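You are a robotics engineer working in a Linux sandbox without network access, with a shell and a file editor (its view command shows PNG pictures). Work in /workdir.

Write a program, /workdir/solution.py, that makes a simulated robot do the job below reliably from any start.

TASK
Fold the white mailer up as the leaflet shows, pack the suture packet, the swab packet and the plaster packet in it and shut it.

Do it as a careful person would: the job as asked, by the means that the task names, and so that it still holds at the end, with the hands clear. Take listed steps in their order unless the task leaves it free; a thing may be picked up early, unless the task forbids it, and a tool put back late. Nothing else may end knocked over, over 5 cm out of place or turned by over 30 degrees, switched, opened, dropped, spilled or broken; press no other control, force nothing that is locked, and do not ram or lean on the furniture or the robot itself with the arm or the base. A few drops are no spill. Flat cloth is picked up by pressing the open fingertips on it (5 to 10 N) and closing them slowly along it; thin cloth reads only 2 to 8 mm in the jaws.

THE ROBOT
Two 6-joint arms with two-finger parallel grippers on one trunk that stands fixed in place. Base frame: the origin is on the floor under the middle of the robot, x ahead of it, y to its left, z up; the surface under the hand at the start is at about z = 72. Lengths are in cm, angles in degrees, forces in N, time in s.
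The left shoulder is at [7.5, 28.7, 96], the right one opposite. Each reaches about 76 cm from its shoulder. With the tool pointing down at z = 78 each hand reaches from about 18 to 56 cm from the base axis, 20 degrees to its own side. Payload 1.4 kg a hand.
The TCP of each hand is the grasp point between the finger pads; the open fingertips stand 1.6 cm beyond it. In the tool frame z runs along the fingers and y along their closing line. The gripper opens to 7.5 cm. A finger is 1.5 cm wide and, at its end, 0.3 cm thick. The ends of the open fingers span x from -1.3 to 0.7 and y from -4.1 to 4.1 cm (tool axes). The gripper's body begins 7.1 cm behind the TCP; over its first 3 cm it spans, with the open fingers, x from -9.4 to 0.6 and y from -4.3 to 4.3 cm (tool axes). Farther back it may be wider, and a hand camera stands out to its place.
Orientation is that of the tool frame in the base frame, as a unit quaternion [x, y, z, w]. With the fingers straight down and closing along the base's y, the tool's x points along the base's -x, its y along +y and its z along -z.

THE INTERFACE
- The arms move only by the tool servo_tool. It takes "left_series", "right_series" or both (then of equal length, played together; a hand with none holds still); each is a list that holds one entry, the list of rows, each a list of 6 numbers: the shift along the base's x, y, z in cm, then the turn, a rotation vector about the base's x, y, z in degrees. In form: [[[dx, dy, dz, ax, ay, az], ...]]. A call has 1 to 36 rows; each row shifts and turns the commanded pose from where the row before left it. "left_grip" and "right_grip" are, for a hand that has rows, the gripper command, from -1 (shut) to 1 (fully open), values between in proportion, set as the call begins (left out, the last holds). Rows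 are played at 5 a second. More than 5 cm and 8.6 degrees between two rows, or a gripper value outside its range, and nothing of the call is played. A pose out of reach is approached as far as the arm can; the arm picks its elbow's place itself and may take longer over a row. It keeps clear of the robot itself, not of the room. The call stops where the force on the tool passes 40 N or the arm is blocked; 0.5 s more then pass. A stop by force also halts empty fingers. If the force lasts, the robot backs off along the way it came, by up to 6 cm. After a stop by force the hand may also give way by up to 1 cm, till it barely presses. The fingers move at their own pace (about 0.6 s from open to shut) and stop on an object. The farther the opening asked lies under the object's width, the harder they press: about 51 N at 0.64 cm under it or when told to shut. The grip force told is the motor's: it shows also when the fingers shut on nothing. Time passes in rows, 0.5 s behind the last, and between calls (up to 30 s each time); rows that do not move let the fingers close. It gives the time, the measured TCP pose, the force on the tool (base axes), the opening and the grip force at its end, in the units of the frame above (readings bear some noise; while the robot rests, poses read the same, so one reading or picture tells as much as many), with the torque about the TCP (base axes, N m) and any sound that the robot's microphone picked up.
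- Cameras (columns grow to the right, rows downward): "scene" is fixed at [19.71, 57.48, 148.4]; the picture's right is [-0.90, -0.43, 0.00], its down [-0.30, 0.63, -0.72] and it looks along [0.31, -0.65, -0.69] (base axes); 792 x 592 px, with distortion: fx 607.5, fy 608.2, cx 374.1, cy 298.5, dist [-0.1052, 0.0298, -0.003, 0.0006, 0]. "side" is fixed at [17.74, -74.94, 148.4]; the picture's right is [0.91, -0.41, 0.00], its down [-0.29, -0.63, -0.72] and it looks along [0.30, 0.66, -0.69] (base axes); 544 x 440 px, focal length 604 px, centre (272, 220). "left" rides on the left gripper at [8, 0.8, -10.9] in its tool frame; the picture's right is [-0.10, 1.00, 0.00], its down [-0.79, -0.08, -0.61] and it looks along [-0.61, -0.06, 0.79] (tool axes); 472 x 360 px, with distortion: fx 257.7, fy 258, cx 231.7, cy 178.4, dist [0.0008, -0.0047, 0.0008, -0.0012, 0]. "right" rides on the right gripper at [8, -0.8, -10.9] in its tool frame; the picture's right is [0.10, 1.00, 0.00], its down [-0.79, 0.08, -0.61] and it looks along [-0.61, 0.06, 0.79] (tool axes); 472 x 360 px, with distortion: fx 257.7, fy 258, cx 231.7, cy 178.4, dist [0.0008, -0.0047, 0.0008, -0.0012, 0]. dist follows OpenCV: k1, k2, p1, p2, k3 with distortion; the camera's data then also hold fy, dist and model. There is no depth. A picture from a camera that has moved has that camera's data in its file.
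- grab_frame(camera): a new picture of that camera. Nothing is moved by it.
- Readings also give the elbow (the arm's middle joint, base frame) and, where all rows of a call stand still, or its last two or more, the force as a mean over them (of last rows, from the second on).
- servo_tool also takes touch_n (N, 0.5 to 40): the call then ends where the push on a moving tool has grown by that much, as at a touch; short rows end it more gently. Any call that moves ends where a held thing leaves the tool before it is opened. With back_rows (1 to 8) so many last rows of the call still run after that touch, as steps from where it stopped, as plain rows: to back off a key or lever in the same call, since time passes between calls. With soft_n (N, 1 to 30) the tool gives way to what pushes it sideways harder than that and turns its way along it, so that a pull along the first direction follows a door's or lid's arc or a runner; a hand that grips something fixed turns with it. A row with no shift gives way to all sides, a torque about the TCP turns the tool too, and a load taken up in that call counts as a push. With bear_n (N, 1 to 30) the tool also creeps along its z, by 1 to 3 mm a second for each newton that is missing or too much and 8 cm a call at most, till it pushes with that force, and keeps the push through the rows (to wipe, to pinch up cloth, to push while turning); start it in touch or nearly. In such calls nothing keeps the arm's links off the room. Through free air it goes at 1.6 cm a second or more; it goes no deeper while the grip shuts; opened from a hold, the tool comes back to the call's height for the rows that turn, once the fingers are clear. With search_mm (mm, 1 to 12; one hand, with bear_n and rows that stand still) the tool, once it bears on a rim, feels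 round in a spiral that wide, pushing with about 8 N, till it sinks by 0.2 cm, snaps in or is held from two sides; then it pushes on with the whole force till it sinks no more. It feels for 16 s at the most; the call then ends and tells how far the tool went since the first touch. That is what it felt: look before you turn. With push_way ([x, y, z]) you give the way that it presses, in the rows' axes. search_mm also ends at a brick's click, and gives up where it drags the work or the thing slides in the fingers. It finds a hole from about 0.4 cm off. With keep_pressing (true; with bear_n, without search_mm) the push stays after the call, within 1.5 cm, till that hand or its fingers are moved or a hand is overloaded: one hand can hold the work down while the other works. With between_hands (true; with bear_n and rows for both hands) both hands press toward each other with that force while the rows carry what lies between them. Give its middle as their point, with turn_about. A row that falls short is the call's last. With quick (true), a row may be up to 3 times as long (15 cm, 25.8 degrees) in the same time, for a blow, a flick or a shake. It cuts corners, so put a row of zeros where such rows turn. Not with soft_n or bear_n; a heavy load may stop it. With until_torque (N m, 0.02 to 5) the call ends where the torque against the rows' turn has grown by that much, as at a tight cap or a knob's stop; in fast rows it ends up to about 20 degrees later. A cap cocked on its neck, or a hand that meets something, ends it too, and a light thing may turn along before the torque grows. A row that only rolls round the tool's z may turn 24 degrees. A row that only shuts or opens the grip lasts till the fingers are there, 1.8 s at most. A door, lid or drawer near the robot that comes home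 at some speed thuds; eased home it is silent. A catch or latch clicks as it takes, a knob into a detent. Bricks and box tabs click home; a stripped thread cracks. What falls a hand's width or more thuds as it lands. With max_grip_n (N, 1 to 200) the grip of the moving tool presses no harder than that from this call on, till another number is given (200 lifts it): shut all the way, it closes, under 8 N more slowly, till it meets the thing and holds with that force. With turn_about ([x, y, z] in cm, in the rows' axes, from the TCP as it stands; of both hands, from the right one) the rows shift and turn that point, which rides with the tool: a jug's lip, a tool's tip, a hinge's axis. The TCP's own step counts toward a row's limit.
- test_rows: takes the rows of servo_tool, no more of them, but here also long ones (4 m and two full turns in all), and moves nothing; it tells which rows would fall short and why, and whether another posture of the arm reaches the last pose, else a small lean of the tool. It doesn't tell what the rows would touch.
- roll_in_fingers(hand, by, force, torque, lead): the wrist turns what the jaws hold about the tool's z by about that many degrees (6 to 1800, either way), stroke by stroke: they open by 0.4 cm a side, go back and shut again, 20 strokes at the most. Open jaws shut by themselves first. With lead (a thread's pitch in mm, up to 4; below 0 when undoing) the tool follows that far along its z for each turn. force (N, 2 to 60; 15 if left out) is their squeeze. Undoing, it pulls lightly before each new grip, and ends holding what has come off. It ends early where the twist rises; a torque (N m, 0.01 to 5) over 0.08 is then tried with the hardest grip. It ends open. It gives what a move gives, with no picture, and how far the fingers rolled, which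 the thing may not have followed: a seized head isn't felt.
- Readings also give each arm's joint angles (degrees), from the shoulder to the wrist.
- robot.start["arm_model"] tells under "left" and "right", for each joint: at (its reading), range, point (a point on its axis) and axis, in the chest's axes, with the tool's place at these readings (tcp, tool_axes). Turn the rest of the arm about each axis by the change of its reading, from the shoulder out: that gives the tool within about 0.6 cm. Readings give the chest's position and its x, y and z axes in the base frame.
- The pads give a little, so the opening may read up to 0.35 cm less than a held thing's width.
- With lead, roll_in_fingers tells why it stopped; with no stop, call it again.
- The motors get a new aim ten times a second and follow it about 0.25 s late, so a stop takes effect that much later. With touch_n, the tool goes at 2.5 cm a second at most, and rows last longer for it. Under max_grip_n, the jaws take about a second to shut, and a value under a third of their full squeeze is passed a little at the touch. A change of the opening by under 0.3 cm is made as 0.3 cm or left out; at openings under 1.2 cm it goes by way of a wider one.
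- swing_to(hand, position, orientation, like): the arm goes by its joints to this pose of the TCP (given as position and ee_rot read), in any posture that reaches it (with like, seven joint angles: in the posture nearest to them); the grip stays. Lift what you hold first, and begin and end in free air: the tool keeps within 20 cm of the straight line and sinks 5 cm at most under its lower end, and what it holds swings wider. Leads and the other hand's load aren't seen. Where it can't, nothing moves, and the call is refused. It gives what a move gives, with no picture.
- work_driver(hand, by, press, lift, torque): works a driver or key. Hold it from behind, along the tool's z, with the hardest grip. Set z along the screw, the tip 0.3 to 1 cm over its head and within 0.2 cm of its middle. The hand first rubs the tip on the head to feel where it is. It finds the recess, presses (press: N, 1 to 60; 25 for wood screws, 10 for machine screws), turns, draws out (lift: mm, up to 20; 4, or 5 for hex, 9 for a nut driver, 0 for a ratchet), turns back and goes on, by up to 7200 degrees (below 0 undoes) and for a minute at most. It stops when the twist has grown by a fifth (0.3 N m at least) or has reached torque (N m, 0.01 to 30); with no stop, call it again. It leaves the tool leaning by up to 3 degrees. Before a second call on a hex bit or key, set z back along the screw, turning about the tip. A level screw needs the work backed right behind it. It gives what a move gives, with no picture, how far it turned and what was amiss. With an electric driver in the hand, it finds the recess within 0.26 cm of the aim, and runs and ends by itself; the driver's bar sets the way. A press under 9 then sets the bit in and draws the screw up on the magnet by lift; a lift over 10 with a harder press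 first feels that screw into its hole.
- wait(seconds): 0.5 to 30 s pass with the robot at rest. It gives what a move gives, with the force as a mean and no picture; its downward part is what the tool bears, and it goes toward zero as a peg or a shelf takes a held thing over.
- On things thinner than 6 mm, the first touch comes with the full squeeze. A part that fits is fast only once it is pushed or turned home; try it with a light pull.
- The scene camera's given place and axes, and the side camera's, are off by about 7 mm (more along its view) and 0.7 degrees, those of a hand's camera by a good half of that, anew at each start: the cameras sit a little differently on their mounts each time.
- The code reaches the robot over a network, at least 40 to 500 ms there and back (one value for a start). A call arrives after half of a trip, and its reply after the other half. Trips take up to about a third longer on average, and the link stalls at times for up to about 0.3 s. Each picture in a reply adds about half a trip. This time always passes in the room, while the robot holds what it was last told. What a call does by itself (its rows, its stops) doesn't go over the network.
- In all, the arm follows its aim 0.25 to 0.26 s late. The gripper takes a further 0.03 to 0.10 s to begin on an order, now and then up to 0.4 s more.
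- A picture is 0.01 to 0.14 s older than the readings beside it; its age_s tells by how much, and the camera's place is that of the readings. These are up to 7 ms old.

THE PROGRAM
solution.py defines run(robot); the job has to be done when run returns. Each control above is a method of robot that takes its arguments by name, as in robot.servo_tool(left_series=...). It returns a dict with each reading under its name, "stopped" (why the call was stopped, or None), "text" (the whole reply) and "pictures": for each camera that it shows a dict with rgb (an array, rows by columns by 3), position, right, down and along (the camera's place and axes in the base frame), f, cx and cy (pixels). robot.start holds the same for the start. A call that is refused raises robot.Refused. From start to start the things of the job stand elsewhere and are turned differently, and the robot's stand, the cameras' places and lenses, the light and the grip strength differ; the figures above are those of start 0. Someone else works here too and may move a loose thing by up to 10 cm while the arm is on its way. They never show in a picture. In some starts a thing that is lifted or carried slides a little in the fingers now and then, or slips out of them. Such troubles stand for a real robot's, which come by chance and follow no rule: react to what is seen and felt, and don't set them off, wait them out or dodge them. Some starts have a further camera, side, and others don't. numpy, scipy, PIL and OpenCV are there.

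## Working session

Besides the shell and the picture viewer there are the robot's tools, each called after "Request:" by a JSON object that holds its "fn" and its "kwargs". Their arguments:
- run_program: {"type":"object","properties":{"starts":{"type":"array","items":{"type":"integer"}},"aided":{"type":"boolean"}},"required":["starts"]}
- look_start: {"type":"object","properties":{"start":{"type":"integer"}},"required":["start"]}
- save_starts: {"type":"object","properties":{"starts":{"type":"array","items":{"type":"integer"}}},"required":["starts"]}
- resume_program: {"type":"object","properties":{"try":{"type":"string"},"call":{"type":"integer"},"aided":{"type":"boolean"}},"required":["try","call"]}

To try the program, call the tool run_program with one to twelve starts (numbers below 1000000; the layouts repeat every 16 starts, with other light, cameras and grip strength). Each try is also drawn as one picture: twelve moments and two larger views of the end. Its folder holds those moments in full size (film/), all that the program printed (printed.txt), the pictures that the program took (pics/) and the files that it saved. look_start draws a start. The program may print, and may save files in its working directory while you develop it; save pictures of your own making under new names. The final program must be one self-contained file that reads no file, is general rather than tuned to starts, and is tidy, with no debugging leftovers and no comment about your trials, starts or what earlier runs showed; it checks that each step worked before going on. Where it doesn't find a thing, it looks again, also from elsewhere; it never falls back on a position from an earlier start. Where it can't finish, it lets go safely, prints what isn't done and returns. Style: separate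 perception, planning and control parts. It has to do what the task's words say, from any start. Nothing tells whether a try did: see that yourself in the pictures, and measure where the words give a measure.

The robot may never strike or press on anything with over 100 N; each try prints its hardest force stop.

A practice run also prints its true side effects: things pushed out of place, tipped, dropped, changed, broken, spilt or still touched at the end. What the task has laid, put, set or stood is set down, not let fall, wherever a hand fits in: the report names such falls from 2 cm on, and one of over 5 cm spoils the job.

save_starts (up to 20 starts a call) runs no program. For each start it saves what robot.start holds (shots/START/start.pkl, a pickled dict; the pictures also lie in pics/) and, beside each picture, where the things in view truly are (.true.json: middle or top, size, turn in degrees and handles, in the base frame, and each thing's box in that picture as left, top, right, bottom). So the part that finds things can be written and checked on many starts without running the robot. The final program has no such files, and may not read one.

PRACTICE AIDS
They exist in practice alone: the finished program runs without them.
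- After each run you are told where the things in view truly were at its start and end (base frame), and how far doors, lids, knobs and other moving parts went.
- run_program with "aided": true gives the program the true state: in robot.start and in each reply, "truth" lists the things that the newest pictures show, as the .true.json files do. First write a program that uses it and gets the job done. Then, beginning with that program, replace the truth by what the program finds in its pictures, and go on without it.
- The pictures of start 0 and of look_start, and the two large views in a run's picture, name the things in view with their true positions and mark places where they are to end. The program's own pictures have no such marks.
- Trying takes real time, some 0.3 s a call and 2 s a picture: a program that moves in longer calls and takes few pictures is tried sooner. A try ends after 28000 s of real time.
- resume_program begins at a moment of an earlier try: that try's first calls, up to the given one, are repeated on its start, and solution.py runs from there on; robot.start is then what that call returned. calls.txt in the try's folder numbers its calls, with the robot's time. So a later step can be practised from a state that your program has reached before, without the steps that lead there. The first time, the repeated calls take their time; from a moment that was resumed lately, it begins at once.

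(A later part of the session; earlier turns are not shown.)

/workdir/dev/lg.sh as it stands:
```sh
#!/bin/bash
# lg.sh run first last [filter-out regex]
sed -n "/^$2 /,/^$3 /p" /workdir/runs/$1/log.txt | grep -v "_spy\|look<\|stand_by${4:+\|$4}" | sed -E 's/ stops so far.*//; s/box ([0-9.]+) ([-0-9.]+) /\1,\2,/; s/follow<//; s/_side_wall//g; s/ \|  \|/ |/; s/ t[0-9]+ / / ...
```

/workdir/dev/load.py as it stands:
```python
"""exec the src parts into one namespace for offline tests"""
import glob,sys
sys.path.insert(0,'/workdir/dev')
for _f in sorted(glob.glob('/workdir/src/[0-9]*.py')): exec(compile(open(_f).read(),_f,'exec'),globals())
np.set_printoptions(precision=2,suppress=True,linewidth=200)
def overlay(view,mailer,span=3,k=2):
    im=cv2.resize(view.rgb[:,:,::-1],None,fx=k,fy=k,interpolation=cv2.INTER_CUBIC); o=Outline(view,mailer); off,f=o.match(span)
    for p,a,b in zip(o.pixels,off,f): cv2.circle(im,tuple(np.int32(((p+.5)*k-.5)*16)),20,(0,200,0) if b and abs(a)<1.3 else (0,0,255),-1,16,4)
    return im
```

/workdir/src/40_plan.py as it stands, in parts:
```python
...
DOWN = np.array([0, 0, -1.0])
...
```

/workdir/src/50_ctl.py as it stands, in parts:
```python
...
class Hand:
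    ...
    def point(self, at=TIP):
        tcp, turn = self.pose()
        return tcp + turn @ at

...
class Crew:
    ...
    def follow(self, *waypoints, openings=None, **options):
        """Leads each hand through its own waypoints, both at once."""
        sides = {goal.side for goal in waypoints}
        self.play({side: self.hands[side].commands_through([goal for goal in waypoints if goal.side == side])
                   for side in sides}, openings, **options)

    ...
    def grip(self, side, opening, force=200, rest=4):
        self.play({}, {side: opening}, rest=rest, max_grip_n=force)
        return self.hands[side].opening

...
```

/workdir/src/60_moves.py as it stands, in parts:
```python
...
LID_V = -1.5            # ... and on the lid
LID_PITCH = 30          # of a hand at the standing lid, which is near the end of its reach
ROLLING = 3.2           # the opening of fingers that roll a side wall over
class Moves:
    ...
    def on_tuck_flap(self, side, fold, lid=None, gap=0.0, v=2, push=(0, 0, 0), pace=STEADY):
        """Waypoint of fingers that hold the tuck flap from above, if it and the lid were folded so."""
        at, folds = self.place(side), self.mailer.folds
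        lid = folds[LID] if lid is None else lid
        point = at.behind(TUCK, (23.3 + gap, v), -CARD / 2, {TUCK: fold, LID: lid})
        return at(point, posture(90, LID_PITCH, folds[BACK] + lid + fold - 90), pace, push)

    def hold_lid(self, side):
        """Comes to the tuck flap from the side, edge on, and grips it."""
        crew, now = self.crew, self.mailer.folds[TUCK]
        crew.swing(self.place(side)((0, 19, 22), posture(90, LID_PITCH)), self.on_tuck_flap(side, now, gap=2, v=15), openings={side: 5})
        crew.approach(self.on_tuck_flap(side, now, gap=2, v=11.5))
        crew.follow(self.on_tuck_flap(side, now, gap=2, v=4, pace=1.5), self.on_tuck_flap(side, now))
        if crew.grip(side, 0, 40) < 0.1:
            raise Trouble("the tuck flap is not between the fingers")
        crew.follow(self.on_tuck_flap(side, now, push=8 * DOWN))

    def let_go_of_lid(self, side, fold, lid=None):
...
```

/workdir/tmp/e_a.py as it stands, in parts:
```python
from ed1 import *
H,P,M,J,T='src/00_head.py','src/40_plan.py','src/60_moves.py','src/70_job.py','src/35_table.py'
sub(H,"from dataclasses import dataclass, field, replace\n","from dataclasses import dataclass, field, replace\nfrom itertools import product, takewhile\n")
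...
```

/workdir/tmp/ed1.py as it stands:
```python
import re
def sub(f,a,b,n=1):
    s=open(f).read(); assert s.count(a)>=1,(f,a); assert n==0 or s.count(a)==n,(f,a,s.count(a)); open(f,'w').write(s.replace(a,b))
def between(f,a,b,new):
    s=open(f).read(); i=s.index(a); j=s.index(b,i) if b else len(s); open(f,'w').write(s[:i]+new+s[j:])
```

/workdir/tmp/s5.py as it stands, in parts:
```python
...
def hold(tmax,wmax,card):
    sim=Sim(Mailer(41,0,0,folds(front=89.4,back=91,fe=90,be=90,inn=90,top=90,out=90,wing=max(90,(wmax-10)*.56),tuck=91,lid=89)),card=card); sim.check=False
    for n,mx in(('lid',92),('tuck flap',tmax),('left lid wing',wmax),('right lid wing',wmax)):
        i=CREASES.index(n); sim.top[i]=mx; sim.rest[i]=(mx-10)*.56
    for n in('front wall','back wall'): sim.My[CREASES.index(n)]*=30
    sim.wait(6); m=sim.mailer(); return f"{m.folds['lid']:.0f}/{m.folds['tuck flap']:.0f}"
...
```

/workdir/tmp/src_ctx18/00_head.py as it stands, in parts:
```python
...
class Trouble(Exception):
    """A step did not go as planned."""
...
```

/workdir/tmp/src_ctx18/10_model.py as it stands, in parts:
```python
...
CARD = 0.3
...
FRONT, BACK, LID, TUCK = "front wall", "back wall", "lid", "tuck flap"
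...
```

```bash
cd /workdir; cat > tmp/ed2.py <<'E'
from ed1 import *
f='src/60_moves.py'
sub(f,"LID_PITCH = 30 ","LID_PITCH = 35 ")
sub(f,"(23.3 + gap, v), -CARD / 2, {TUCK","(23.7 + gap, v), -CARD / 2, {TUCK")
sub(f,"""        crew.follow(self.on_tuck_flap(side, now, gap=2, v=4, pace=1.5), self.on_tuck_flap(side, now))
        if crew.grip(side, 0, 40) < 0.1:
            raise Trouble("the tuck flap is not between the fingers")
        crew.follow(self.on_tuck_flap(side, now, push=8 * DOWN))
""","""        hold = self.on_tuck_flap(side, now)
        crew.follow(self.on_tuck_flap(side, now, gap=2, v=4, pace=1.5), hold)
        if crew.grip(side, 0, 40) < 0.1:
            raise Trouble("the tuck flap is not between the fingers")
        if (crew.hands[side].point() - hold.point) @ hold.turn[:, 2] > 1:
            raise Trouble("the fingers have sunk to the tuck flap's crease")
        crew.follow(replace(hold, push=8 * DOWN))
""")
E
PYTHONPATH=tmp python3 tmp/ed2.py; grep -n "MARK\|TROUBLE" runs/055_start73/log.txt | tail -22; W=170 dev/lg.sh 055_start73 712 776 'look<\|swing'
```

```text
490:419 MARK locking a side wall
491:419 MARK laying the mailer straight
503:429 MARK raising a side wall
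605:523 MARK locking a side wall
606:523 MARK raising a side wall
658:572 MARK packing the suture packet
678:590 MARK packing the swab packet
698:608 MARK packing the plaster packet
718:626 MARK shutting the lid
719:626 MARK folding a wing in
739:644 MARK folding a wing in
759:662 MARK folding a wing in
760:662 MARK laying the mailer straight
791:690 MARK folding the tuck flap
844:741 TROUBLE the lid does not come down
850:745 MARK shutting the lid
851:745 MARK laying the mailer straight
856:749 TROUBLE the front wall is not between the fingers
865:756 MARK laying the mailer straight
877:766 MARK laying the mailer straight
889:776 MARK folding a wing in
937:821 MARK end
713 SEEN 2v 0.6s 0.90/725 d 0.06 -0.19 -0.3 Rwing88+6 
715 approach 44.5,-1.3,-5 | r [1.1 10.2 7.1] F[3 -2 -3] op1.2
716 pin 44.5,-1.3,-5 | r [0.8 8.8 6.6] F[3 -5 -19] op1.3 g5
718 approach 44.5,-1.3,-5 | l [0.8 -2.1 21.6] F[0 0 0] op5.8
719 lower_lid 44.5,-1.3,-5 | lid=15 tuck=105 | l [-0.5 -1.6 14.9] F[3 -2 -3] op5.8
720 lower_lid 44.5,-1.3,-5 | tuck=120 | l [-2.3 -1.1 11.8] F[-6 3 -3] op5.4 g2
721 lower_lid 44.4,-1.3,-5 | tuck=129 | l [-1.1 -1.4 11.5] F[-6 3 -4] op4.9 g2
722 lower_lid 44.4,-1.3,-5 | lid=18 tuck=136 | l [-1. -1.4 10.7] F[-8 2 -6] op4.3 g4
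723 lower_lid 44.4,-1.3,-5 | lid=21 | l [-1.2 -1.5 9.9] F[-7 0 -8] op4.3 g4
724 lower_lid 44.4,-1.3,-5 | l [-0.9 -1.6 9.2] F[-6 0 -8] op4.3 g5
725 lower_lid 44.4,-1.3,-5 | l [-0.8 -1.7 8.7] F[-3 -1 -9] op4.3 g5
726 lower_lid 44.4,-1.3,-5 | tuck=134 | l [-0.7 -1.8 8.6] F[-4 -3 -8] op4.3 g6
727 lower_lid 44.4,-1.3,-5 | lid=15 | l [-0.5 -1.8 9.2] F[1 -2 -1] op4.3 g5
728 lower_lid 44.4,-1.3,-4 | lid=11 | l [-0.4 -1.7 9.6] F[0 -3 -3] op4.4 g6
729 lower_lid 44.4,-1.3,-4 | l [-0.4 -1.8 9.6] F[-2 -2 -6] op4.4 g7
730 lower_lid 44.4,-1.3,-4 | lid=21 | l [-0.6 -1.7 8.3] F[-8 1 -6] op4.3 g5
731 lower_lid 44.4,-1.3,-4 | l [-0.6 -1.7 8.2] F[-4 -1 -8] op4.3 g4
732 lower_lid 44.4,-1.3,-4 | l [-0.6 -1.7 8.2] F[-4 -3 -9] op4.3 g5
733 back_off 44.4,-1.3,-4 | tuck=87 | l [0.9 -1.8 8.2] F[2 -1 0] op6.9
734 back_off 44.4,-1.3,-4 | lid=14 tuck=80 | l [0.3 -0.7 12. ] F[-4 5 1] op6.9
735 back_off 44.4,-1.3,-4 | l [0.1 -0.5 13.4] F[-1 0 2] op6.9
737 let_go_of 44.4,-1.7,-5 | r [1. 8.3 6.1] F[-2 1 -8] op2.2 g5
738 let_go_of 44.3,-2.5,-7 | r [0.8 7.7 5.5] F[0 3 -4] op3.2 g1
739 let_go_of 44.3,-2.6,-7 | r [0.6 7.6 5.7] F[0 1 -2] op4.2
740 let_go_of 44.8,-2.8,-5 | r [0.5 14.3 11.5] F[1 1 3] op4.2
741 TROUBLE the lid does not come down
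745 SEEN 2v 0.6s 0.90/706 d 0.02 -0.03 0.6 Rwing86+6 
745 MARK shutting the lid
745 MARK laying the mailer straight
748 approach 46.0,-8.1,-5 | tuck=105 | l [-6.9 9.6 6.2] F[3 -3 -10] op4.9
749 grip<slide 46.0,-8.9,-5 | tuck=80 | l [-5.7 9.8 6.1] F[0 -1 -9] op0.0
749 TROUBLE the front wall is not between the fingers
750 back_off 46.3,-9.2,-7 | l [-6.5 9.7 6.1] F[2 -2 -4] op2.5
751 back_off 46.3,-9.2,-7 | l [-6.8 10.7 8.4] F[0 1 2] op2.5
752 back_off 46.3,-9.2,-7 | l [-6.7 10.6 12.7] F[1 0 2] op2.5
756 SEEN 2v 7.3s 0.88/686 d -0.00 -0.40 -0.1 Rwing86+5 
756 MARK laying the mailer straight
759 approach 46.7,-12.4,-9 | l [-6.7 6.7 3.6] F[3 -2 -1] op5.0
760 grip<slide 46.1,-12.3,-7 T2 | l [-5.7 6.8 3.7] F[1 -1 -2] op0.3 g27
761 slide 41.8,-2.5,-0 | l [-5.7 6.9 3.6] F[-2 2 2] op0.3 g26
762 grip<slide 41.8,-2.5,-0 | l [-5.5 6.8 3.7] F[-1 2 1] op5.0
763 slide 41.8,-1.6,-3 | lid=6 tuck=64 | l [-5.3 5.2 12.4] F[0 -2 1] op5.0
766 SEEN 2v 6.6s 0.91/768 d 0.10 -0.27 -0.4 Rwing86+4 
766 MARK laying the mailer straight
769 approach 44.0,-0.8,-15 | l [-6. 3.3 4.5] F[0 -1 -2] op5.0
770 grip<slide 43.9,-0.5,-12 | l [-5.7 3.4 4.3] F[2 -2 -3] op0.3 g26
771 slide 42.0,0.5,-1 | l [-5.6 3.4 4.3] F[-3 2 -3] op0.3 g26
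772 grip<slide 41.9,0.5,-1 | l [-5.5 3.4 4.3] F[-2 1 0] op5.0
773 slide 41.7,0.5,-6 | tuck=62 | l [-5.5 2.9 12.4] F[0 -1 1] op5.0
```

```bash
cd /workdir; W=170 dev/lg.sh 055_start73 626 713 'look<\|swing\|hold_lid' | grep -v "slide\|approach"; echo; W=170 dev/lg.sh 055_start73 782 821 'look<\|swing'; echo;  grep "lower_lid\|approach" runs/055_start64/log.txt | tail -14 | cut -c1-130
```

```text
626 SEEN 2v 0.5s 0.87/728 d 0.05 -0.01 -0.4 
626 MARK shutting the lid
626 MARK folding a wing in
633 push_along 42.1,-0.0,-4 | Lwing=74 | l [1.9 9.9 11.4] F[-3 -2 1] op0.0
634 push_along 42.2,-0.0,-4 T7 | lid=4 Lwing=172 | l [5.5 4.8 11.5] F[5 -1 -2] op0.0
635 push_along 42.2,-0.0,-4 T7 | Lwing=92 | l [7.8 17. 11.3] F[5 2 0] op0.0
636 push_along 42.2,-0.0,-4 T7 | l [1.5 20.8 13.8] F[-3 -2 1] op0.0
638 let_go_of_lid 42.2,-0.0,-4 T5 | lid=2 | r [6.4 1.7 18.3] F[3 -2 -1] op0.2 g51
639 grip<let_go_of_lid 42.1,-0.0,-4 | lid=-1 tuck=0 | r [6.5 1.7 18.4] F[2 -1 0] op4.5
640 let_go_of_lid 42.1,-0.0,-4 | r [6. 15.9 20.3] F[-6 2 -1] op4.5
644 SEEN 2v 0.7s 0.88/682 d 0.08 -0.12 0.2 
644 MARK folding a wing in
651 push_along 44.3,-0.2,-3 | r [-0.8 9.4 11.5] F[-4 -1 1] op0.0
652 push_along 44.3,-0.2,-3 | lid=3 tuck=-2 | r [4.4 5. 12.3] F[4 0 -1] op0.0
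653 push_along 44.4,-0.2,-3 | r [3.6 18.1 12. ] F[-5 0 2] op0.0
654 push_along 44.4,-0.2,-3 | r [-0.6 21. 14. ] F[-3 0 2] op0.0
656 let_go_of_lid 45.0,-0.4,-3 | lid=0 tuck=2 | l [4.9 1.2 17.6] F[3 -3 2] op0.2 g51
657 grip<let_go_of_lid 45.5,-0.6,-3 | l [3.5 2. 16.2] F[-5 3 1] op4.5
658 let_go_of_lid 45.5,-0.6,-3 | l [2.8 16.4 20. ] F[-6 1 -2] op4.5
662 SEEN 2v 1.0s 0.73/773 d -0.32 -0.09 0.0 
662 MARK folding a wing in
662 MARK laying the mailer straight
672 SEEN 2v 0.6s 0.88/717 d 0.00 -0.12 -0.0 
679 push_along 43.1,0.5,-2 | Rwing=70 | r [1.5 10.4 11.4] F[-3 -1 2] op0.0
680 push_along 43.1,0.4,-2 T3 | lid=3 Rwing=172 | r [4.8 5.2 11.2] F[4 -2 -2] op0.0
681 push_along 43.1,0.4,-2 | lid=1 Rwing=92 | r [6.3 17.6 11.3] F[-4 -2 1] op0.0
682 push_along 43.1,0.4,-2 | r [1.5 21. 14. ] F[-3 0 2] op0.0
684 let_go_of_lid 43.1,0.4,-2 | l [5.2 1.7 18.1] F[5 -3 0] op0.2 g51
685 grip<let_go_of_lid 43.1,0.4,-2 | l [5.1 1.7 18.2] F[0 0 0] op4.5
686 let_go_of_lid 43.1,0.4,-2 | l [4.7 16.1 20.2] F[-5 1 -1] op4.5
690 SEEN 2v 0.6s 0.88/712 d 0.06 -0.09 0.1 
690 MARK folding the tuck flap
693 pin 43.1,0.4,-2 | r [0.9 8.8 6.6] F[3 -5 -19] op1.3 g5
699 bend_tuck_flap 43.2,0.5,-2 | back=85 lid=-20 tuck=112 | l [8.5 1.7 15.8] F[0 -1 0] op0.2 g51
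700 bend_tuck_flap 43.2,0.5,-2 | back=89 lid=-10 tuck=68 | l [6.2 1.7 17.5] F[1 0 0] op0.2 g52
701 bend_tuck_flap 42.8,0.8,-1 | back=91 lid=22 tuck=53 | l [-0.7 1.7 16.3] F[-9 4 -6] op0.2 g51
702 let_go_of_lid 42.8,0.9,-1 | lid=8 tuck=64 | l [2.1 1.7 17.2] F[1 0 1] op0.2 g51
703 grip<let_go_of_lid 42.8,0.9,-1 | tuck=58 | l [2.1 1.5 17. ] F[1 -1 2] op4.5
704 let_go_of_lid 42.8,0.9,-1 | Ltop=95 | l [-0.4 15.6 17.6] F[-3 3 4] op4.5
707 let_go_of 42.8,-0.1,-2 T25 | Lin=86 | r [0.7 8.7 4.6] F[-2 -1 -8] op2.2 g2
708 let_go_of 43.5,-0.8,-8 T12 | r [-0. 7.8 4.5] F[1 1 -2] op3.2
709 let_go_of 43.7,-1.3,-10 | r [0.3 7. 5.4] F[1 0 -1] op4.1
710 let_go_of 44.5,-1.3,-5 | lid=5 Rwing=88 | r [0.5 13.8 11.6] F[0 1 2] op4.1

783 push_along 42.2,0.5,-9 | Lwing=90 | l [0. 8.7 10.6] F[-4 -1 2] op0.0
784 push_along 42.4,0.2,-9 T3 | lid=9 Lwing=172 | l [4.1 5. 11.1] F[7 -2 -2] op0.0
785 push_along 42.4,0.2,-9 T3 | Lwing=97 | l [0.6 19.4 13.3] F[4 2 -1] op0.0
786 push_along 42.4,0.2,-9 T3 | l [1.4 21.2 14.2] F[5 3 -1] op0.0
788 let_go_of_lid 42.4,0.2,-9 T2 | r [3.2 1.8 17. ] F[1 -2 -1] op0.2 g51
789 grip<let_go_of_lid 42.4,0.2,-9 | r [3.2 1.8 17.1] F[0 0 -1] op4.5
790 let_go_of_lid 42.4,0.2,-9 | r [0.6 15.8 17.9] F[0 2 2] op4.5
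794 SEEN 2v 0.8s 0.90/727 d 0.10 -0.02 -0.1 Rwing86+4 
796 approach 42.4,0.2,-9 | r [1.1 10. 7.1] F[2 -2 -3] op1.2
797 pin 42.5,0.3,-9 | r [0.9 8.7 6.5] F[1 -5 -16] op1.3 g8
799 approach 42.5,0.3,-9 | l [0.3 -1.9 19.6] F[4 -2 2] op5.8
800 lower_lid 42.5,0.3,-9 | lid=15 tuck=113 | l [-0.7 -1.2 14.2] F[-6 3 -3] op5.8
801 lower_lid 42.5,0.3,-9 | lid=18 tuck=116 | l [-2.1 -1.1 12.6] F[-6 3 -5] op5.5 g1
802 lower_lid 42.5,0.3,-9 | lid=14 tuck=129 Lwing=92 | l [-1.3 -1.3 11.4] F[-7 3 -3] op4.9 g1
803 lower_lid 42.3,0.3,-8 | lid=18 tuck=136 | l [-1. -1.3 10.7] F[-6 2 -4] op4.4 g4
804 lower_lid 42.3,0.3,-8 | lid=26 | l [-1.6 -1.2 9.8] F[-5 1 -8] op4.4 g5
805 lower_lid 42.3,0.3,-8 | lid=34 Rwing=91 | l [-2. -1.3 8.9] F[-5 1 -8] op4.4 g6
806 lower_lid 42.3,0.3,-8 | lid=39 tuck=139 | l [-2. -1.3 8.3] F[-3 -1 -8] op4.4 g4
807 lower_lid 42.3,0.3,-8 | lid=54 | l [-2.4 -1.2 7.9] F[0 -1 -4] op4.4 g3 STOP 1 held thing left the tool; the commanded pose is now the measured one
808 lower_lid 42.3,0.3,-8 | r [1. 8.7 6.5] F[3 -4 -18] op1.4 g9
809 lower_lid 42.3,0.3,-8 | lid=59 | l [-2.9 -1.3 7.3] F[-2 0 -8] op4.4 g5
810 lower_lid 42.3,0.4,-8 | lid=64 tuck=127 | l [1.3 -1.4 8.2] F[-6 2 -1] op5.3 g4
811 lower_lid 42.3,0.4,-8 | lid=71 tuck=103 | l [1.1 -1.4 7.6] F[1 -3 -5] op7.0 g1
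812 let_go_of 42.3,0.3,-8 | lid=74 Rwing=105 | r [1. 8.6 6.1] F[-1 3 -9] op2.2 g4
813 let_go_of 42.1,0.2,-8 | r [1.1 8.5 6.2] F[-1 4 -7] op3.2 g1
814 let_go_of 41.9,0.2,-8 | tuck=101 Rwing=108 | r [1. 8.5 6.1] F[1 1 -2] op4.2
815 let_go_of 41.8,0.2,-9 | lid=78 Rwing=92 | r [1.4 15.7 11.1] F[-2 1 3] op4.2
817 press_lid_home 41.8,0.2,-9 | lid=91 tuck=88 | l [0.9 -1.3 6.2] F[-2 -1 -16] op7.0
818 press_lid_home 41.7,0.3,-9 | l [0.4 -1.5 16.2] F[1 0 3] op7.0

638 t1614 swing<lower_lid box 44.3 -0.8 2 |  | l [ 2.1  9.8 21. ] F[ 6 -3  2] op5.8
639 t1616 follow<approach box 44.3 -0.8 2 |  | l [ 0.  -2.1 20.5] F[ 4 -3  2] op5.8
640 t1619 follow<lower_lid box 44.3 -0.8 2 | lid=22 tuck=102 | l [-1.8 -1.  14.1] F[ 0  2 -4] op5.8
641 t1621 follow<lower_lid box 44.3 -0.8 2 | lid=27 tuck=113 | l [-2.9 -0.7 12. ] F[-3  3 -3] op5.4
642 t1623 follow<lower_lid box 44.3 -0.8 2 | tuck=120 | l [-2.6 -0.8 11.6] F[-4  3 -3] op5.0 g1
643 t1624 follow<lower_lid box 44.3 -0.8 2 | lid=30 tuck=127 | l [-2.5 -0.9 10.9] F[-4  3 -4] op4.5 g2
644 t1626 follow<lower_lid box 44.3 -0.8 2 | lid=38 tuck=131 | l [-2.7 -0.8  9.7] F[ 1 -1 -2] op4.3 g2 stopped:stopped in row 4 (l
645 t1628 follow<lower_lid box 44.3 -0.8 2 |  | r [0.5 8.5 6.8] F[  3  -3 -20] op1.4 g14
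646 t1629 follow<lower_lid box 44.3 -0.8 2 |  | l [-2.8 -0.9  9.6] F[-3  2 -6] op4.3 g3
647 t1630 follow<lower_lid box 44.3 -0.8 2 | lid=61 tuck=126 | l [-4.  -0.9  7.8] F[-4  2 -4] op4.3 g3
648 t1631 follow<lower_lid box 44.3 -0.8 2 | lid=66 Rwing=91 | l [-4.2 -0.9  7.4] F[ 0 -1 -7] op4.3 g3
649 t1632 follow<lower_lid box 44.3 -0.8 2 |  | l [-4.2 -0.8  7.3] F[ 1 -2 -6] op4.3 g4
650 t1634 follow<lower_lid box 44.3 -0.8 2 | lid=73 tuck=106 | l [ 0.1 -0.9  7.9] F[-4  2 -3] op5.5 g3
651 t1636 follow<lower_lid box 44.3 -0.8 2 | lid=78 tuck=100 | l [ 0.2 -0.9  7.3] F[ 3 -5 -3] op7.0 g2
```

```bash
cd /workdir; grep "^70[4-9] \|^710 " runs/055_start73/log.txt | cut -c1-170; for r in 055_start64 055_start70 055_start73 055_start75 055_start76 055_start77 055_start78 055_start79 054_start50 054_start53 054_start59 054_start61; do echo "== $r $(awk '/swing<lower_lid/{exit} {print}' runs/$r/log.txt | grep -o 'Lwing=[0-9]*' | tail -1) $(awk '/swing<lower_lid/{exit} {print}' runs/$r/log.txt | grep -o 'Rwing=[0-9]*' | tail -1) $(grep 'follow<lower_lid' runs/$r/log.txt | grep '| l ' | head -12| sed -E 's/.*box [^|]*\|([^|]*)\|.*F\[ *([-0-9]+).*/\1(\2)/; s/ tuck=[0-9]*//; s/ //g; s/lid=//' | tr '\n' ' ')"; grep "let_go_of_side_wall" runs/$r/log.txt | grep -v "swing\|stand_by" | sed -E 's/.*box ([^|]*)\|.*\| r \[([^]]*)\].*/\1[\2]/; s/ +/ /g' | head -4| tr '\n' ';'; echo; done
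```

```text
704 t1718 follow<let_go_of_lid box 42.8 0.9 -1 | Ltop=95 | l [-0.4 15.6 17.6] F[-3  3  4] op4.5
705 t1724 swing<let_go_of_lid box 42.8 0.9 -1 |  | l [-1.1 18.6 20.9] F[ 5 -1  2] op4.5
706 t1726 swing<stand_by box 42.8 0.9 -1 |  | l [ 0.9 22.7 20.9] F[-5  0 -1] op7.5
707 t1727 follow<let_go_of_side_wall box 42.8 -0.1 -2 T25 | Lin=86 | r [0.7 8.7 4.6] F[-2 -1 -8] op2.2 g2
708 t1728 follow<let_go_of_side_wall box 43.5 -0.8 -8 T12 |  | r [-0.   7.8  4.5] F[ 1  1 -2] op3.2
709 t1729 follow<let_go_of_side_wall box 43.7 -1.3 -10 |  | r [0.3 7.  5.4] F[ 1  0 -1] op4.1
710 t1732 follow<let_go_of_side_wall box 44.5 -1.3 -5 | lid=5 Rwing=88 | r [ 0.5 13.8 11.6] F[0 1 2] op4.1
== 055_start64 Lwing=93 Rwing=89 22(0) 27(-3) (-4) 30(-4) 38(1) (-3) 61(-4) 66Rwing=91(0) (1) 73(-4) 78(3) 
43.9 -0.1 0 T6 [0.8 8.4 6. ];43.8 -0.8 -1 [0.9 7.7 5.9];43.8 -0.8 -1 [0.7 7.7 6.1];44.3 -0.9 2 [ 0.2 14.6 12. ];
== 055_start70 Lwing=92 Rwing=92 25(7) 30(-3) 34(-4) 37(-3) 44(-3) 65(-2) 68(0) 71(0) 74(-2) 79(3) 
42.4 0.3 -1 T12 [0.9 8.7 5.9];42.7 -1.0 -4 [0.9 7.5 5.8];42.7 -1.0 -4 [0.9 7.3 6.3];43.2 -0.7 -1 [ 0.7 14.7 12.2];
== 055_start73 Lwing=72 Rwing=88 15(3) (-6) (-6) 18(-8) 21(-7) (-6) (-3) (-4) 15(1) 11(0) (-2) 21(-8) 
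42.8 -0.1 -2 T25 [0.7 8.7 4.6];43.5 -0.8 -8 T12 [-0. 7.8 4.5];43.7 -1.3 -10 [0.3 7. 5.4];44.5 -1.3 -5 [ 0.5 13.8 11.6];
== 055_start75 Lwing=92 Rwing=92 28(-3) 35(-4) 39(-4) 43(-4) 50(-2) 56(-1) 60(3) 67(2) 75(-4) 83(4) 
44.0 -0.7 -3 [0.9 8. 6. ];43.9 -1.3 -3 [0.7 7.6 5.7];43.9 -1.4 -4 [0.8 7.4 6. ];44.4 -1.2 -1 [ 0.8 14.6 11.8];
== 055_start76 Lwing=93 Rwing=94 22(-3) 27(-6) (-3) 30(-4) 41(0) 50(-5) 61(-4) (1) 64(0) 72(-4) 80(3) 
43.1 0.4 -3 [0.6 8.1 6.3];43.1 0.1 -4 [0.6 7.9 6.1];43.1 0.1 -4 [0.8 7.9 6.3];43.2 -0.0 -3 [ 0.6 14.8 11.8];
== 055_start77 Lwing=92 Rwing=90 23(-2) 31(-4) (-5) (-4) 37(-3) 64(-3) 68(-1) (1) 72(-4) 81(3) 
43.2 0.9 -3 [1. 8.5 6.1];43.0 0.2 -3 [0.7 7.9 5.7];43.0 0.1 -3 [0.4 7.9 5.8];43.3 0.1 -1 [ 0.7 14.9 11.6];
== 055_start78 Lwing=92 Rwing=92 22(-3) 33(-6) (-5) 31(-1) 37(-3) 56(-3) 65(0) 67(2) 72(-4) 83(3) 
44.5 -0.9 -4 T2 [0.9 8.3 6.2];44.3 -1.2 -4 [0.7 8. 6. ];44.3 -1.3 -4 [0.5 7.8 6.5];44.3 -1.3 -4 [ 1.6 15. 11.9];
== 055_start79 Lwing=93 Rwing=93 21(0) 30(-5) (-4) 34(-3) 44Rtop=93(1) 23(2) 27(-1) 33(-4) 38(-3) 44(-4) 62(-3) 68(1) 
42.2 -0.6 -3 [1.3 8.3 6.3];42.2 -0.9 -2 [1.1 8.2 6.1];42.2 -0.9 -2 [1. 8.2 6.4];42.5 -0.8 -0 [ 0.6 15.3 12.2];
== 054_start50 Lwing=93 Rwing=93 

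== 054_start53 Lwing=93 Rwing=94 

== 054_start59 Lwing=93 Rwing=93 

== 054_start61 Lwing=93 Rwing=116 
```

```bash
cd /workdir; cat tmp/w6.py; ls dev; grep -c . dev/*.py
```

```text
import sys; sys.path.insert(0,'/workdir/dev')
from sim import *
import load
for k,noise in((0,0),(1,.3),(2,.3)):
    sim,job=make(Mailer(42.5,0,0,folds(front=90,back=90,fe=90,be=90,Lout=90,Ltop=90,Lin=90,Rout=90,Rtop=90,Rin=90)),verbose=False,noise=noise,seed=k)
    load.COMPLIANCE[:]=np.degrees(1/load.STIFFNESS)+load.FLEX
    job.survey=job.locate; job.stand_by(*SIDES)
    step(sim,job,'pin',lambda:job.pin_side_wall(RIGHT)); step(sim,job,'go',lambda:job.let_go_of_side_wall(RIGHT))
__pycache__
cal_extract.py
cal_fit.py
ck.py
dry.py
e1.py
e2.py
e3.py
e4.py
e5.py
e6.py
e7.py
e8.py
flatfit.py
gen_cal.py
gen_guard.py
geo.py
hist.py
hooks.py
hooks_old.py
kin.py
kinbot.py
lg.sh
lib.py
load.py
mos.py
peek.py
rect.py
resume.txt
rows.py
seg.sh
sim.py
st.sh
tape.py
views.py
vw.py
dev/cal_extract.py:21
dev/cal_fit.py:47
dev/ck.py:18
dev/dry.py:39
dev/e1.py:35
dev/e2.py:21
dev/e3.py:38
dev/e4.py:22
dev/e5.py:32
dev/e6.py:18
dev/e7.py:5
dev/e8.py:28
dev/flatfit.py:42
dev/gen_cal.py:29
dev/gen_guard.py:15
dev/geo.py:130
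dev/hist.py:9
dev/hooks.py:81
dev/hooks_old.py:35
dev/kin.py:68
dev/kinbot.py:49
dev/lib.py:117
dev/load.py:9
dev/mos.py:12
dev/peek.py:10
dev/rect.py:7
dev/rows.py:13
dev/sim.py:160
dev/tape.py:46
dev/views.py:20
dev/vw.py:11
```

```bash
cd /workdir; cat dev/sim.py; cd tmp; time python3 w6.py
```

```text
"""Own MuJoCo stand-in of robot + mailer, for designing moves. Sim(start, mailer) acts as `robot`."""
import mujoco, pickle, copy
from load import *
import geo
from scipy.spatial.transform import Rotation as Rot
ST=pickle.load(open('/workdir/shots/10/start.pkl','rb'))
def f(v): return ' '.join(f'{x:.5f}' for x in np.ravel(v))
def short(n): return n.replace('white mailer ','').replace('right ','R').replace('left ','L').replace(' wall','').replace('wall ','').replace('front ear','fe').replace('back ear','be').replace('lid wing','wing').replace(' flap','').replace('outer','out').replace('inner','in')
def clen(n): return {'front':18.2,'back':18.2,'lid':16.7,'tuck':15.8,'fe':5.5,'be':5.5,'out':10.8,'top':10.3,'in':10.3,'wing':9.5}[short(n).lstrip('LR')]
PACK={'suture':(9.5,4.8),'swab':(7,5.4),'plaster':(8.5,4.2)}
class Sim:
    class Refused(Exception): pass
    def __init__(s,mailer,q0=None,packets={},mu=1.3,lag=.5,card=.45):
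        s.arm={h:Arm(ST,g) for h,g in(('left',1),('right',-1))}; A='';B='';ACT='';EQ=''; s.verts={}
        def mesh(name,v,extra):
            nonlocal A
            A+=f'<mesh name="{name}" vertex="{f(v/100)}"/>'; s.verts[name]=v
            return f'<geom name="{name}" type="mesh" mesh="{name}" {extra}/>'
        for h,a in s.arm.items():
            P=geo.arm_parts(geo.KIN[h],h,a.home,0); on={1:['upper'],2:['fore','elbow'],3:['j4','l4','j5'],4:[],5:['plate','motor','crank','bar','cam']}
            ex=f'contype="2" conaffinity="0" priority="1" mass="0.001" condim="3" friction="{mu}"'
            for i in range(6):
                B+=f'<body name="{h}{i}" gravcomp="1"><inertial pos="{f(a.points[i]/100)}" mass=".05" diaginertia=".001 .001 .001"/><joint name="{h}{i}" pos="{f(a.points[i]/100)}" axis="{f(a.axes[i])}" armature="{STIFFNESS[i]*.002}" damping="{STIFFNESS[i]*.08}" frictionloss="{STIFFNESS[i]*np.radians(FRICTION_LAG[i])*lag}" solreffriction=".004 1" solimpfriction=".99 .999 .001"/>'
                for k in on.get(i,[]): B+=mesh(f'{h[0]}.{k}',P[k],ex)
                ACT+=f'<position name="{h}{i}" joint="{h}{i}" kp="{STIFFNESS[i]}"/>'
            for sg,n in((1,'fa'),(-1,'fb')):
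                B+=f'<body name="{h}{n}" gravcomp="1"><inertial pos="{f(a.tcp/100)}" mass=".03" diaginertia="1e-5 1e-5 1e-5"/><joint name="{h}{n}" type="slide" axis="{f(sg*a.tool[:,1])}" range="0 .0375" armature=".3" damping="20"/>'+''.join(mesh(f'{h[0]}.{n}{j}',P[f'{n}{j}'],ex) for j in range(4))+'</body>'
            B+='</body>'*6; ACT+=f'<position name="{h}g" joint="{h}fa" kp="16000" kv="100" forcerange="-100 100"/>'; EQ+=f'<joint joint1="{h}fa" joint2="{h}fb" solref=".004 1" solimp=".99 .999 .001"/>'
        def panel(n):
            p=PANELS[n]; o=p.outline
            x=f'<body name="{short(n)}">'+('<freejoint name="box"/>' if n=='floor' else f'<joint name="{short(n)}" pos="{f([p.crease[0]/100,p.crease[1]/100,.0015])}" axis="{f([*p.axis,0])}" range="-40 172" armature="2e-5" damping="{clen(n)*3e-4}" stiffness=".5" frictionloss=".001" solreffriction=".004 1" solimpfriction=".99 .999 .001"/>')
            ex=f'contype="1" conaffinity="3" density="150" friction="{card}" condim="3"'
            if short(n) in('Lin','Rin'): o=o-[0,.08]*np.sign(o)*(np.abs(o)>20)
            if len(o)==4 and 'inner' not in n:
                lo,hi=o.min(0),o.max(0); s.verts[short(n)]=np.array([[*a,z] for a in o for z in(0,.3)])
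                x+=f'<geom name="{short(n)}" type="box" pos="{f([*(lo+hi)/200,.0015])}" size="{f([*(hi-lo)/200,.0015])}" {ex}/>'
            else: x+=mesh(short(n),np.array([[*a,z] for a in o for z in(0,.3)]),ex)
            return x+''.join(panel(c) for c in CREASES if PANELS[c].parent==n)+'</body>'
        B+=panel('floor')
        for n,(x,y,yaw) in packets.items():
            L,W=PACK[n]; s.verts[n]=geo.boxv([-L/2,L/2],[-W/2,W/2],[-.8,.8]); B+=f'<body name="{n}" pos="{x/100} {y/100} .728" euler="0 0 {yaw}"><freejoint/><geom name="{n}" type="box" size="{L/200} {W/200} .008" mass=".015" contype="1" conaffinity="3" friction=".5"/></body>'
        s.m=m=mujoco.MjModel.from_xml_string(f'<mujoco><option timestep=".002" integrator="implicitfast" cone="elliptic" impratio="20"/><default><geom solref=".004 1" solimp=".97 .999 .0005"/></default><asset>{A}</asset><worldbody><geom name="table" type="plane" pos="0 0 .72" size="2 2 .1" contype="1" conaffinity="3" friction=".45"/>{B}</worldbody><actuator>{ACT}</actuator><equality>{EQ}</equality></mujoco>')
        s.d=d=mujoco.MjData(m); adr=lambda n:m.joint(n).qposadr[0]
        s.ja={h:[adr(f'{h}{i}') for i in range(6)] for h in s.arm}; s.ca=np.array([adr(short(n)) for n in CREASES]); s.cj=np.array([m.joint(short(n)).id for n in CREASES]); s.ba=adr('box')
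        s.My=np.array([clen(n)*.007 for n in CREASES]); s.rest=np.array([mailer.folds[n] for n in CREASES],float); s.top=s.rest/.56+10; s.locked=set()
        d.qpos[s.ca]=np.radians(s.rest); d.qpos[s.ba:s.ba+7]=[*mailer.origin/100,cosd(mailer.yaw/2),0,0,sind(mailer.yaw/2)]
        s.q={};s.cmd={};s.g={};s.gt={}
        for h,g in(('left',1),('right',-1)):
            w=parked(g); a=s.arm[h]; s.q[h]=a.solve(w.point,w.turn,np.array(ST[h+'_joint angles'])[JOINTS],TIP,a.limits); s.cmd[h]=a.pose(s.q[h]); s.g[h]=s.gt[h]=7.5
            d.qpos[s.ja[h]]=np.radians(s.q[h]-a.home); d.qpos[adr(h+'fa')]=d.qpos[adr(h+'fb')]=.0375
        for side in(1,-1):
            if mailer.folds[part(side,'wall top')]==90: s.locked.add(side)
        s.n=0; s.film=[]; s.touch={}; s.guard=[]; s.tick(); s.start=dict(ST,**s.reply())
    def mailer(s):
        p=s.d.qpos[s.ba:s.ba+7]; R=Rot.from_quat(p[[4,5,6,3]]).as_matrix(); s.tilt=np.degrees(np.arccos(min(1,R[2,2])))
        return Mailer(p[0]*100,p[1]*100,np.degrees(np.arctan2(R[1,0],R[0,0])),dict(zip(CREASES,np.degrees(s.d.qpos[s.ca]))))
    def tick(s):
        m,d=s.m,s.d; th=np.degrees(d.qpos[s.ca]); s.top=np.maximum(s.top,np.abs(th)); rg=.44*s.top+5.6; s.rest=np.clip(s.rest,th-rg,th+rg)
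        k=s.My*np.interp(s.top,(12,28),(s.unbroken,1))/np.radians(rg); rest=s.rest.copy(); m.dof_frictionloss[m.jnt_dofadr[s.cj]]=s.My*.12
        for side in(1,-1):
            i=[CREASES.index(part(side,n)) for n in('outer wall','wall top','inner wall')]
            if side not in s.locked and abs(th[i[0]]-90)<7 and abs(th[i].sum()-270)<6: s.locked.add(side); s.sound='click'
            if side in s.locked: k[i]=3; rest[i]=90
        m.jnt_stiffness[s.cj]=k; m.qpos_spring[s.ca]=np.radians(rest)
        for h,a in s.arm.items():
            i=m.actuator(h+'0').id; d.ctrl[i:i+6]=np.radians(s.q[h]-a.home); s.g[h]+=np.clip(s.gt[h]-s.g[h],-.2,.2); d.ctrl[i+6]=s.g[h]/200-(.003 if s.g[h]<.01 else 0)
        mujoco.mj_step(m,d,10)
    def note(s):
        m,d=s.m,s.d; F=np.zeros(6); tot={}
        for i,c in enumerate(d.contact):
            a,b=sorted(m.geom(g).name for g in c.geom); 
            if '.' in b: a,b=b,a
            if '.' in a or s.all and 'table' not in(a,b):
                mujoco.mj_contactForce(m,d,i,F); tot[a+'>'+b]=tot.get(a+'>'+b,0)+np.linalg.norm(F[:3])
        for k,v in tot.items():
            if v>.05: s.touch[k]=max(s.touch.get(k,0),v)
        s.film.append((s.n,d.qpos.copy()))
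        if s.watch and len(s.film)%s.every==0:
            M=s.mailer(); t=' '.join(f'{k}:{v:.1f}' for k,v in tot.items() if v>.05 and k[0] in s.who)
            if t: print('    ',s.n,f'{M.x:.1f} {M.yaw:.1f} T{s.tilt:.0f}',' '.join(f'{short(n)}={v:.0f}' for n,v in M.folds.items() if short(n) in s.watch),t)
    unbroken=3; watch=(); every=2; who='l'
    all=False; check=True; avoid=()
    def reply(s,**more):
        r=dict(stopped=None,t=s.d.time,pictures={},**more)
        if getattr(s,'sound',None): r['heard']=s.sound; s.sound=None
        for h,a in s.arm.items():
            q=np.degrees(s.d.qpos[s.ja[h]])+a.home; p,R=a.pose(q)
            r.update({h+'_position':p,h+'_ee_rot':Rot.from_matrix(R).as_quat(),h+'_joint angles':np.insert(q,2,0),h+'_opening':round(s.d.joint(h+'fa').qpos[0]*200,2),h+'_wrist_force':np.zeros(3),h+'_grasp_force':max(0,-s.d.actuator(h+'g').force[0]/2)})
        return r
    def servo_tool(s,max_grip_n=None,**a):
        s.n+=1; s.touch={}; s.guard=[]; H=[h for h in s.arm if h+'_series' in a]; n=len(a[H[0]+'_series'][0]); worst=[(9,),(9,),(9,)]; more={}
        for h in H:
            if h+'_grip' in a: s.gt[h]=(a[h+'_grip']+1)*3.75
            if max_grip_n: s.m.actuator(h+'g').forcerange=np.array([-2,2])*min(max_grip_n,51)
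        for i in range(n):
            q0=dict(s.q); q1=dict(s.q)
            for h in H:
                r=np.array(a[h+'_series'][0][i]); s.cmd[h]=s.cmd[h][0]+r[:3],rotation(r[3:])@s.cmd[h][1]
                q=s.arm[h].solve(*s.cmd[h],s.q[h],np.zeros(3),s.arm[h].limits+[[-2],[2]])
                if q is None: more['out of reach']=1
                else: q1[h]=q
            for t in np.arange(1,11)/10: s.q={h:q0[h]+t*(q1[h]-q0[h]) for h in q0}; s.tick()
            s.note()
            if s.check and (i%3==0 or i==n-1):
                A={h:geo.arm_parts(geo.KIN[h],h,s.q[h],s.g[h]) for h in s.q}
                worst[0]=min(worst[0],geo.nearest(A['left'],A['right'],3),key=lambda x:x[0])
                for h in H: worst[1]=min(worst[1],geo.nearest({k:v for k,v in A[h].items() if k!='upper'},{'beam':geo.BEAM},3),key=lambda x:x[0])
                if s.avoid:
                    B={n:s.verts[n]@s.d.xmat[s.m.geom(n).bodyid[0]].reshape(3,3).T+s.d.xpos[s.m.geom(n).bodyid[0]]*100 for n in s.avoid}
                    for h in H: worst[2]=min(worst[2],geo.nearest({k:v for k,v in A[h].items() if k!='upper'},B,3),key=lambda x:x[0])
        s.guard=[f'GUARD {w[0]:.1f} {w[1]} {w[2]}' for w in worst if w[0]<2.5]
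        for _ in range(25): s.tick()
        s.note(); return s.reply(**more)
    def wait(s,seconds):
        s.n+=1; s.touch={}; s.guard=[]
        for _ in range(int(seconds*50)): s.tick()
        s.note(); return s.reply()
    def picture(s,qpos,eye,at=(0,0,6),f=620,W=400,H=310):
        m=s.m; d=mujoco.MjData(m); d.qpos[:]=qpos; mujoco.mj_kinematics(m,d); parts=[]; c=np.r_[qpos[s.ba:s.ba+2]*100,72]
        for n,v in s.verts.items():
            if n[2:] in('upper','elbow','fore'): continue
            b=m.geom(n).bodyid[0]; col=(200,140,110) if n[:2]=='l.' else (110,180,110) if n[:2]=='r.' else (170,220,255) if n[1:] in('fe','be','wing') else (255,230,200) if n[1:] in('in','top') else (60,60,230) if n in PACK else (250,250,250)
            parts.append((v@d.xmat[b].reshape(3,3).T+d.xpos[b]*100,col))
        return geo.draw(geo.vcam(c+eye,c+at,f,W,H),parts)
    def strip(s,first=0,last=10**9,k=8,eye=(-42,8,34),cols=4,**kw):
        fr=[x for x in s.film if first<=x[0]<=last]; ims=[]
        for i in np.linspace(0,len(fr)-1,k).astype(int):
            im=s.picture(fr[i][1],np.array(eye),**kw); cv2.putText(im,str(fr[i][0]),(4,16),0,.5,(0,0,255),1); ims.append(im)
        cv2.imwrite('/workdir/tmp/m.png',np.vstack([np.hstack(ims[i:i+cols]) for i in range(0,k,cols)]))
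def folds(**k): return {n:k.get(short(n),k.get(short(n).lstrip('LR').replace('in','inn') if short(n)[1:]=='in' else short(n).lstrip('LR'),0.)) for n in CREASES}
def make(mailer,verbose=True,noise=0,seed=0,lag=.5,**kw):
    "a Job on a fresh sim, located by the truth"
    import load
    load.SAG[:]=0; load.FLEX[:]=0; load.BACKLASH[:]=0
    sim=Sim(mailer,lag=1,**kw); job=Job(sim); rng=np.random.default_rng(seed); last={}
    def locate(*a,**k):
        m=sim.mailer(); e=rng.normal(size=3)*noise*[.5,.5,2]; job.mailer=Mailer(m.x+e[0],m.y+e[1],m.yaw+e[2],{n:v+rng.normal()*noise*8 for n,v in m.folds.items()})
    for hand in job.crew.hands.values(): hand.arm.errors[12:15]=rng.normal(size=3)*noise; hand.arm.errors[3:6]=rng.normal(size=3)*noise
    job.locate=locate; locate(); take=job.crew.take
    def logged(r):
        m=sim.mailer(); ch={n:v for n,v in m.folds.items() if abs(v-last.get(n,mailer.folds[n]))>2}; last.update(ch)
        if verbose and (ch or sim.touch or sim.guard): print(f"{sim.n} t{r['t']:.0f} box {m.x:.1f} {m.y:.1f} {m.yaw:.1f}{' TILT%.0f'%sim.tilt if sim.tilt>2 else ''} |",' '.join(f'{short(n)}={v:.0f}' for n,v in ch.items()),'|',' '.join(f'{k}:{v:.1f}' for k,v in sim.touch.items()),*sim.guard,r.get('heard',''))
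        return take(r)
    job.crew.take=logged
    return sim,job

def step(sim,job,label,fn,ok=()):
    "runs fn; prints the state after it, and the hand contacts (max force), those of other parts than fingers marked"
    T={}; G={}; take=job.crew.take; m0=sim.mailer(); top=dict(m0.folds); tilt=[0]; n0=sim.n+1; S=[]
    def logged(r):
        for k,v in sim.touch.items():
            a,b=k.split('>'); k=(a[0] if a[2:4] in('fa','fb') else '!'+a if '.' in a else a)+'>'+b
            if v>T.get(k,(0,))[0]: T[k]=(v,sim.n)
        for g in sim.guard: _,d,*w=g.split(); w='-'.join(w); G[w]=min(G.get(w,(9,)),(float(d),sim.n))
        m=sim.mailer(); tilt[0]=max(tilt[0],sim.tilt); S.extend([r['heard']] if r.get('heard') else []); return take(r)
    job.crew.take=logged; f0=len(sim.film); job.locate()
    try: fn()
    except Trouble as e: print('  TROUBLE',e)
    job.crew.take=take; m=sim.mailer(); Q=np.degrees([q[sim.ca] for _,q in sim.film[f0:]]).reshape(-1,len(CREASES))
    ch=[f'{short(n)}={m.folds[n]:.0f}({lo:.0f}..{hi:.0f})' for n,lo,hi in zip(CREASES,Q.min(0),Q.max(0)) if hi-lo>6] if len(Q) else []
    print(f"{label} [{n0}-{sim.n}] t{sim.d.time:.0f} box {m.x:.1f} {m.y:.1f} {m.yaw:.0f}{' T%d'%tilt[0] if tilt[0]>2 else ''}",*ch,'|',*[f'{k}:{v:.0f}@{n}' for k,(v,n) in T.items() if k not in ok and v>.3],*[f'G:{k}={d}@{n}' for k,(d,n) in G.items()],*S)
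pin [2-4] t12 box 42.5 0.0 0 | r>Rtop:16@4
go [5-9] t21 box 42.5 0.1 0 | r>Rtop:13@5
pin [2-4] t12 box 42.6 0.3 0 | r>Rtop:19@4
go [5-9] t21 box 42.6 0.4 -0 | r>Rtop:13@5 r>Rout:8@5
pin [2-4] t12 box 42.5 0.0 0 | r>Rtop:16@4
go [5-9] t21 box 42.5 0.1 -0 | r>Rtop:13@5
real	0m2.504s
user	0m2.591s
sys	0m0.055s
```

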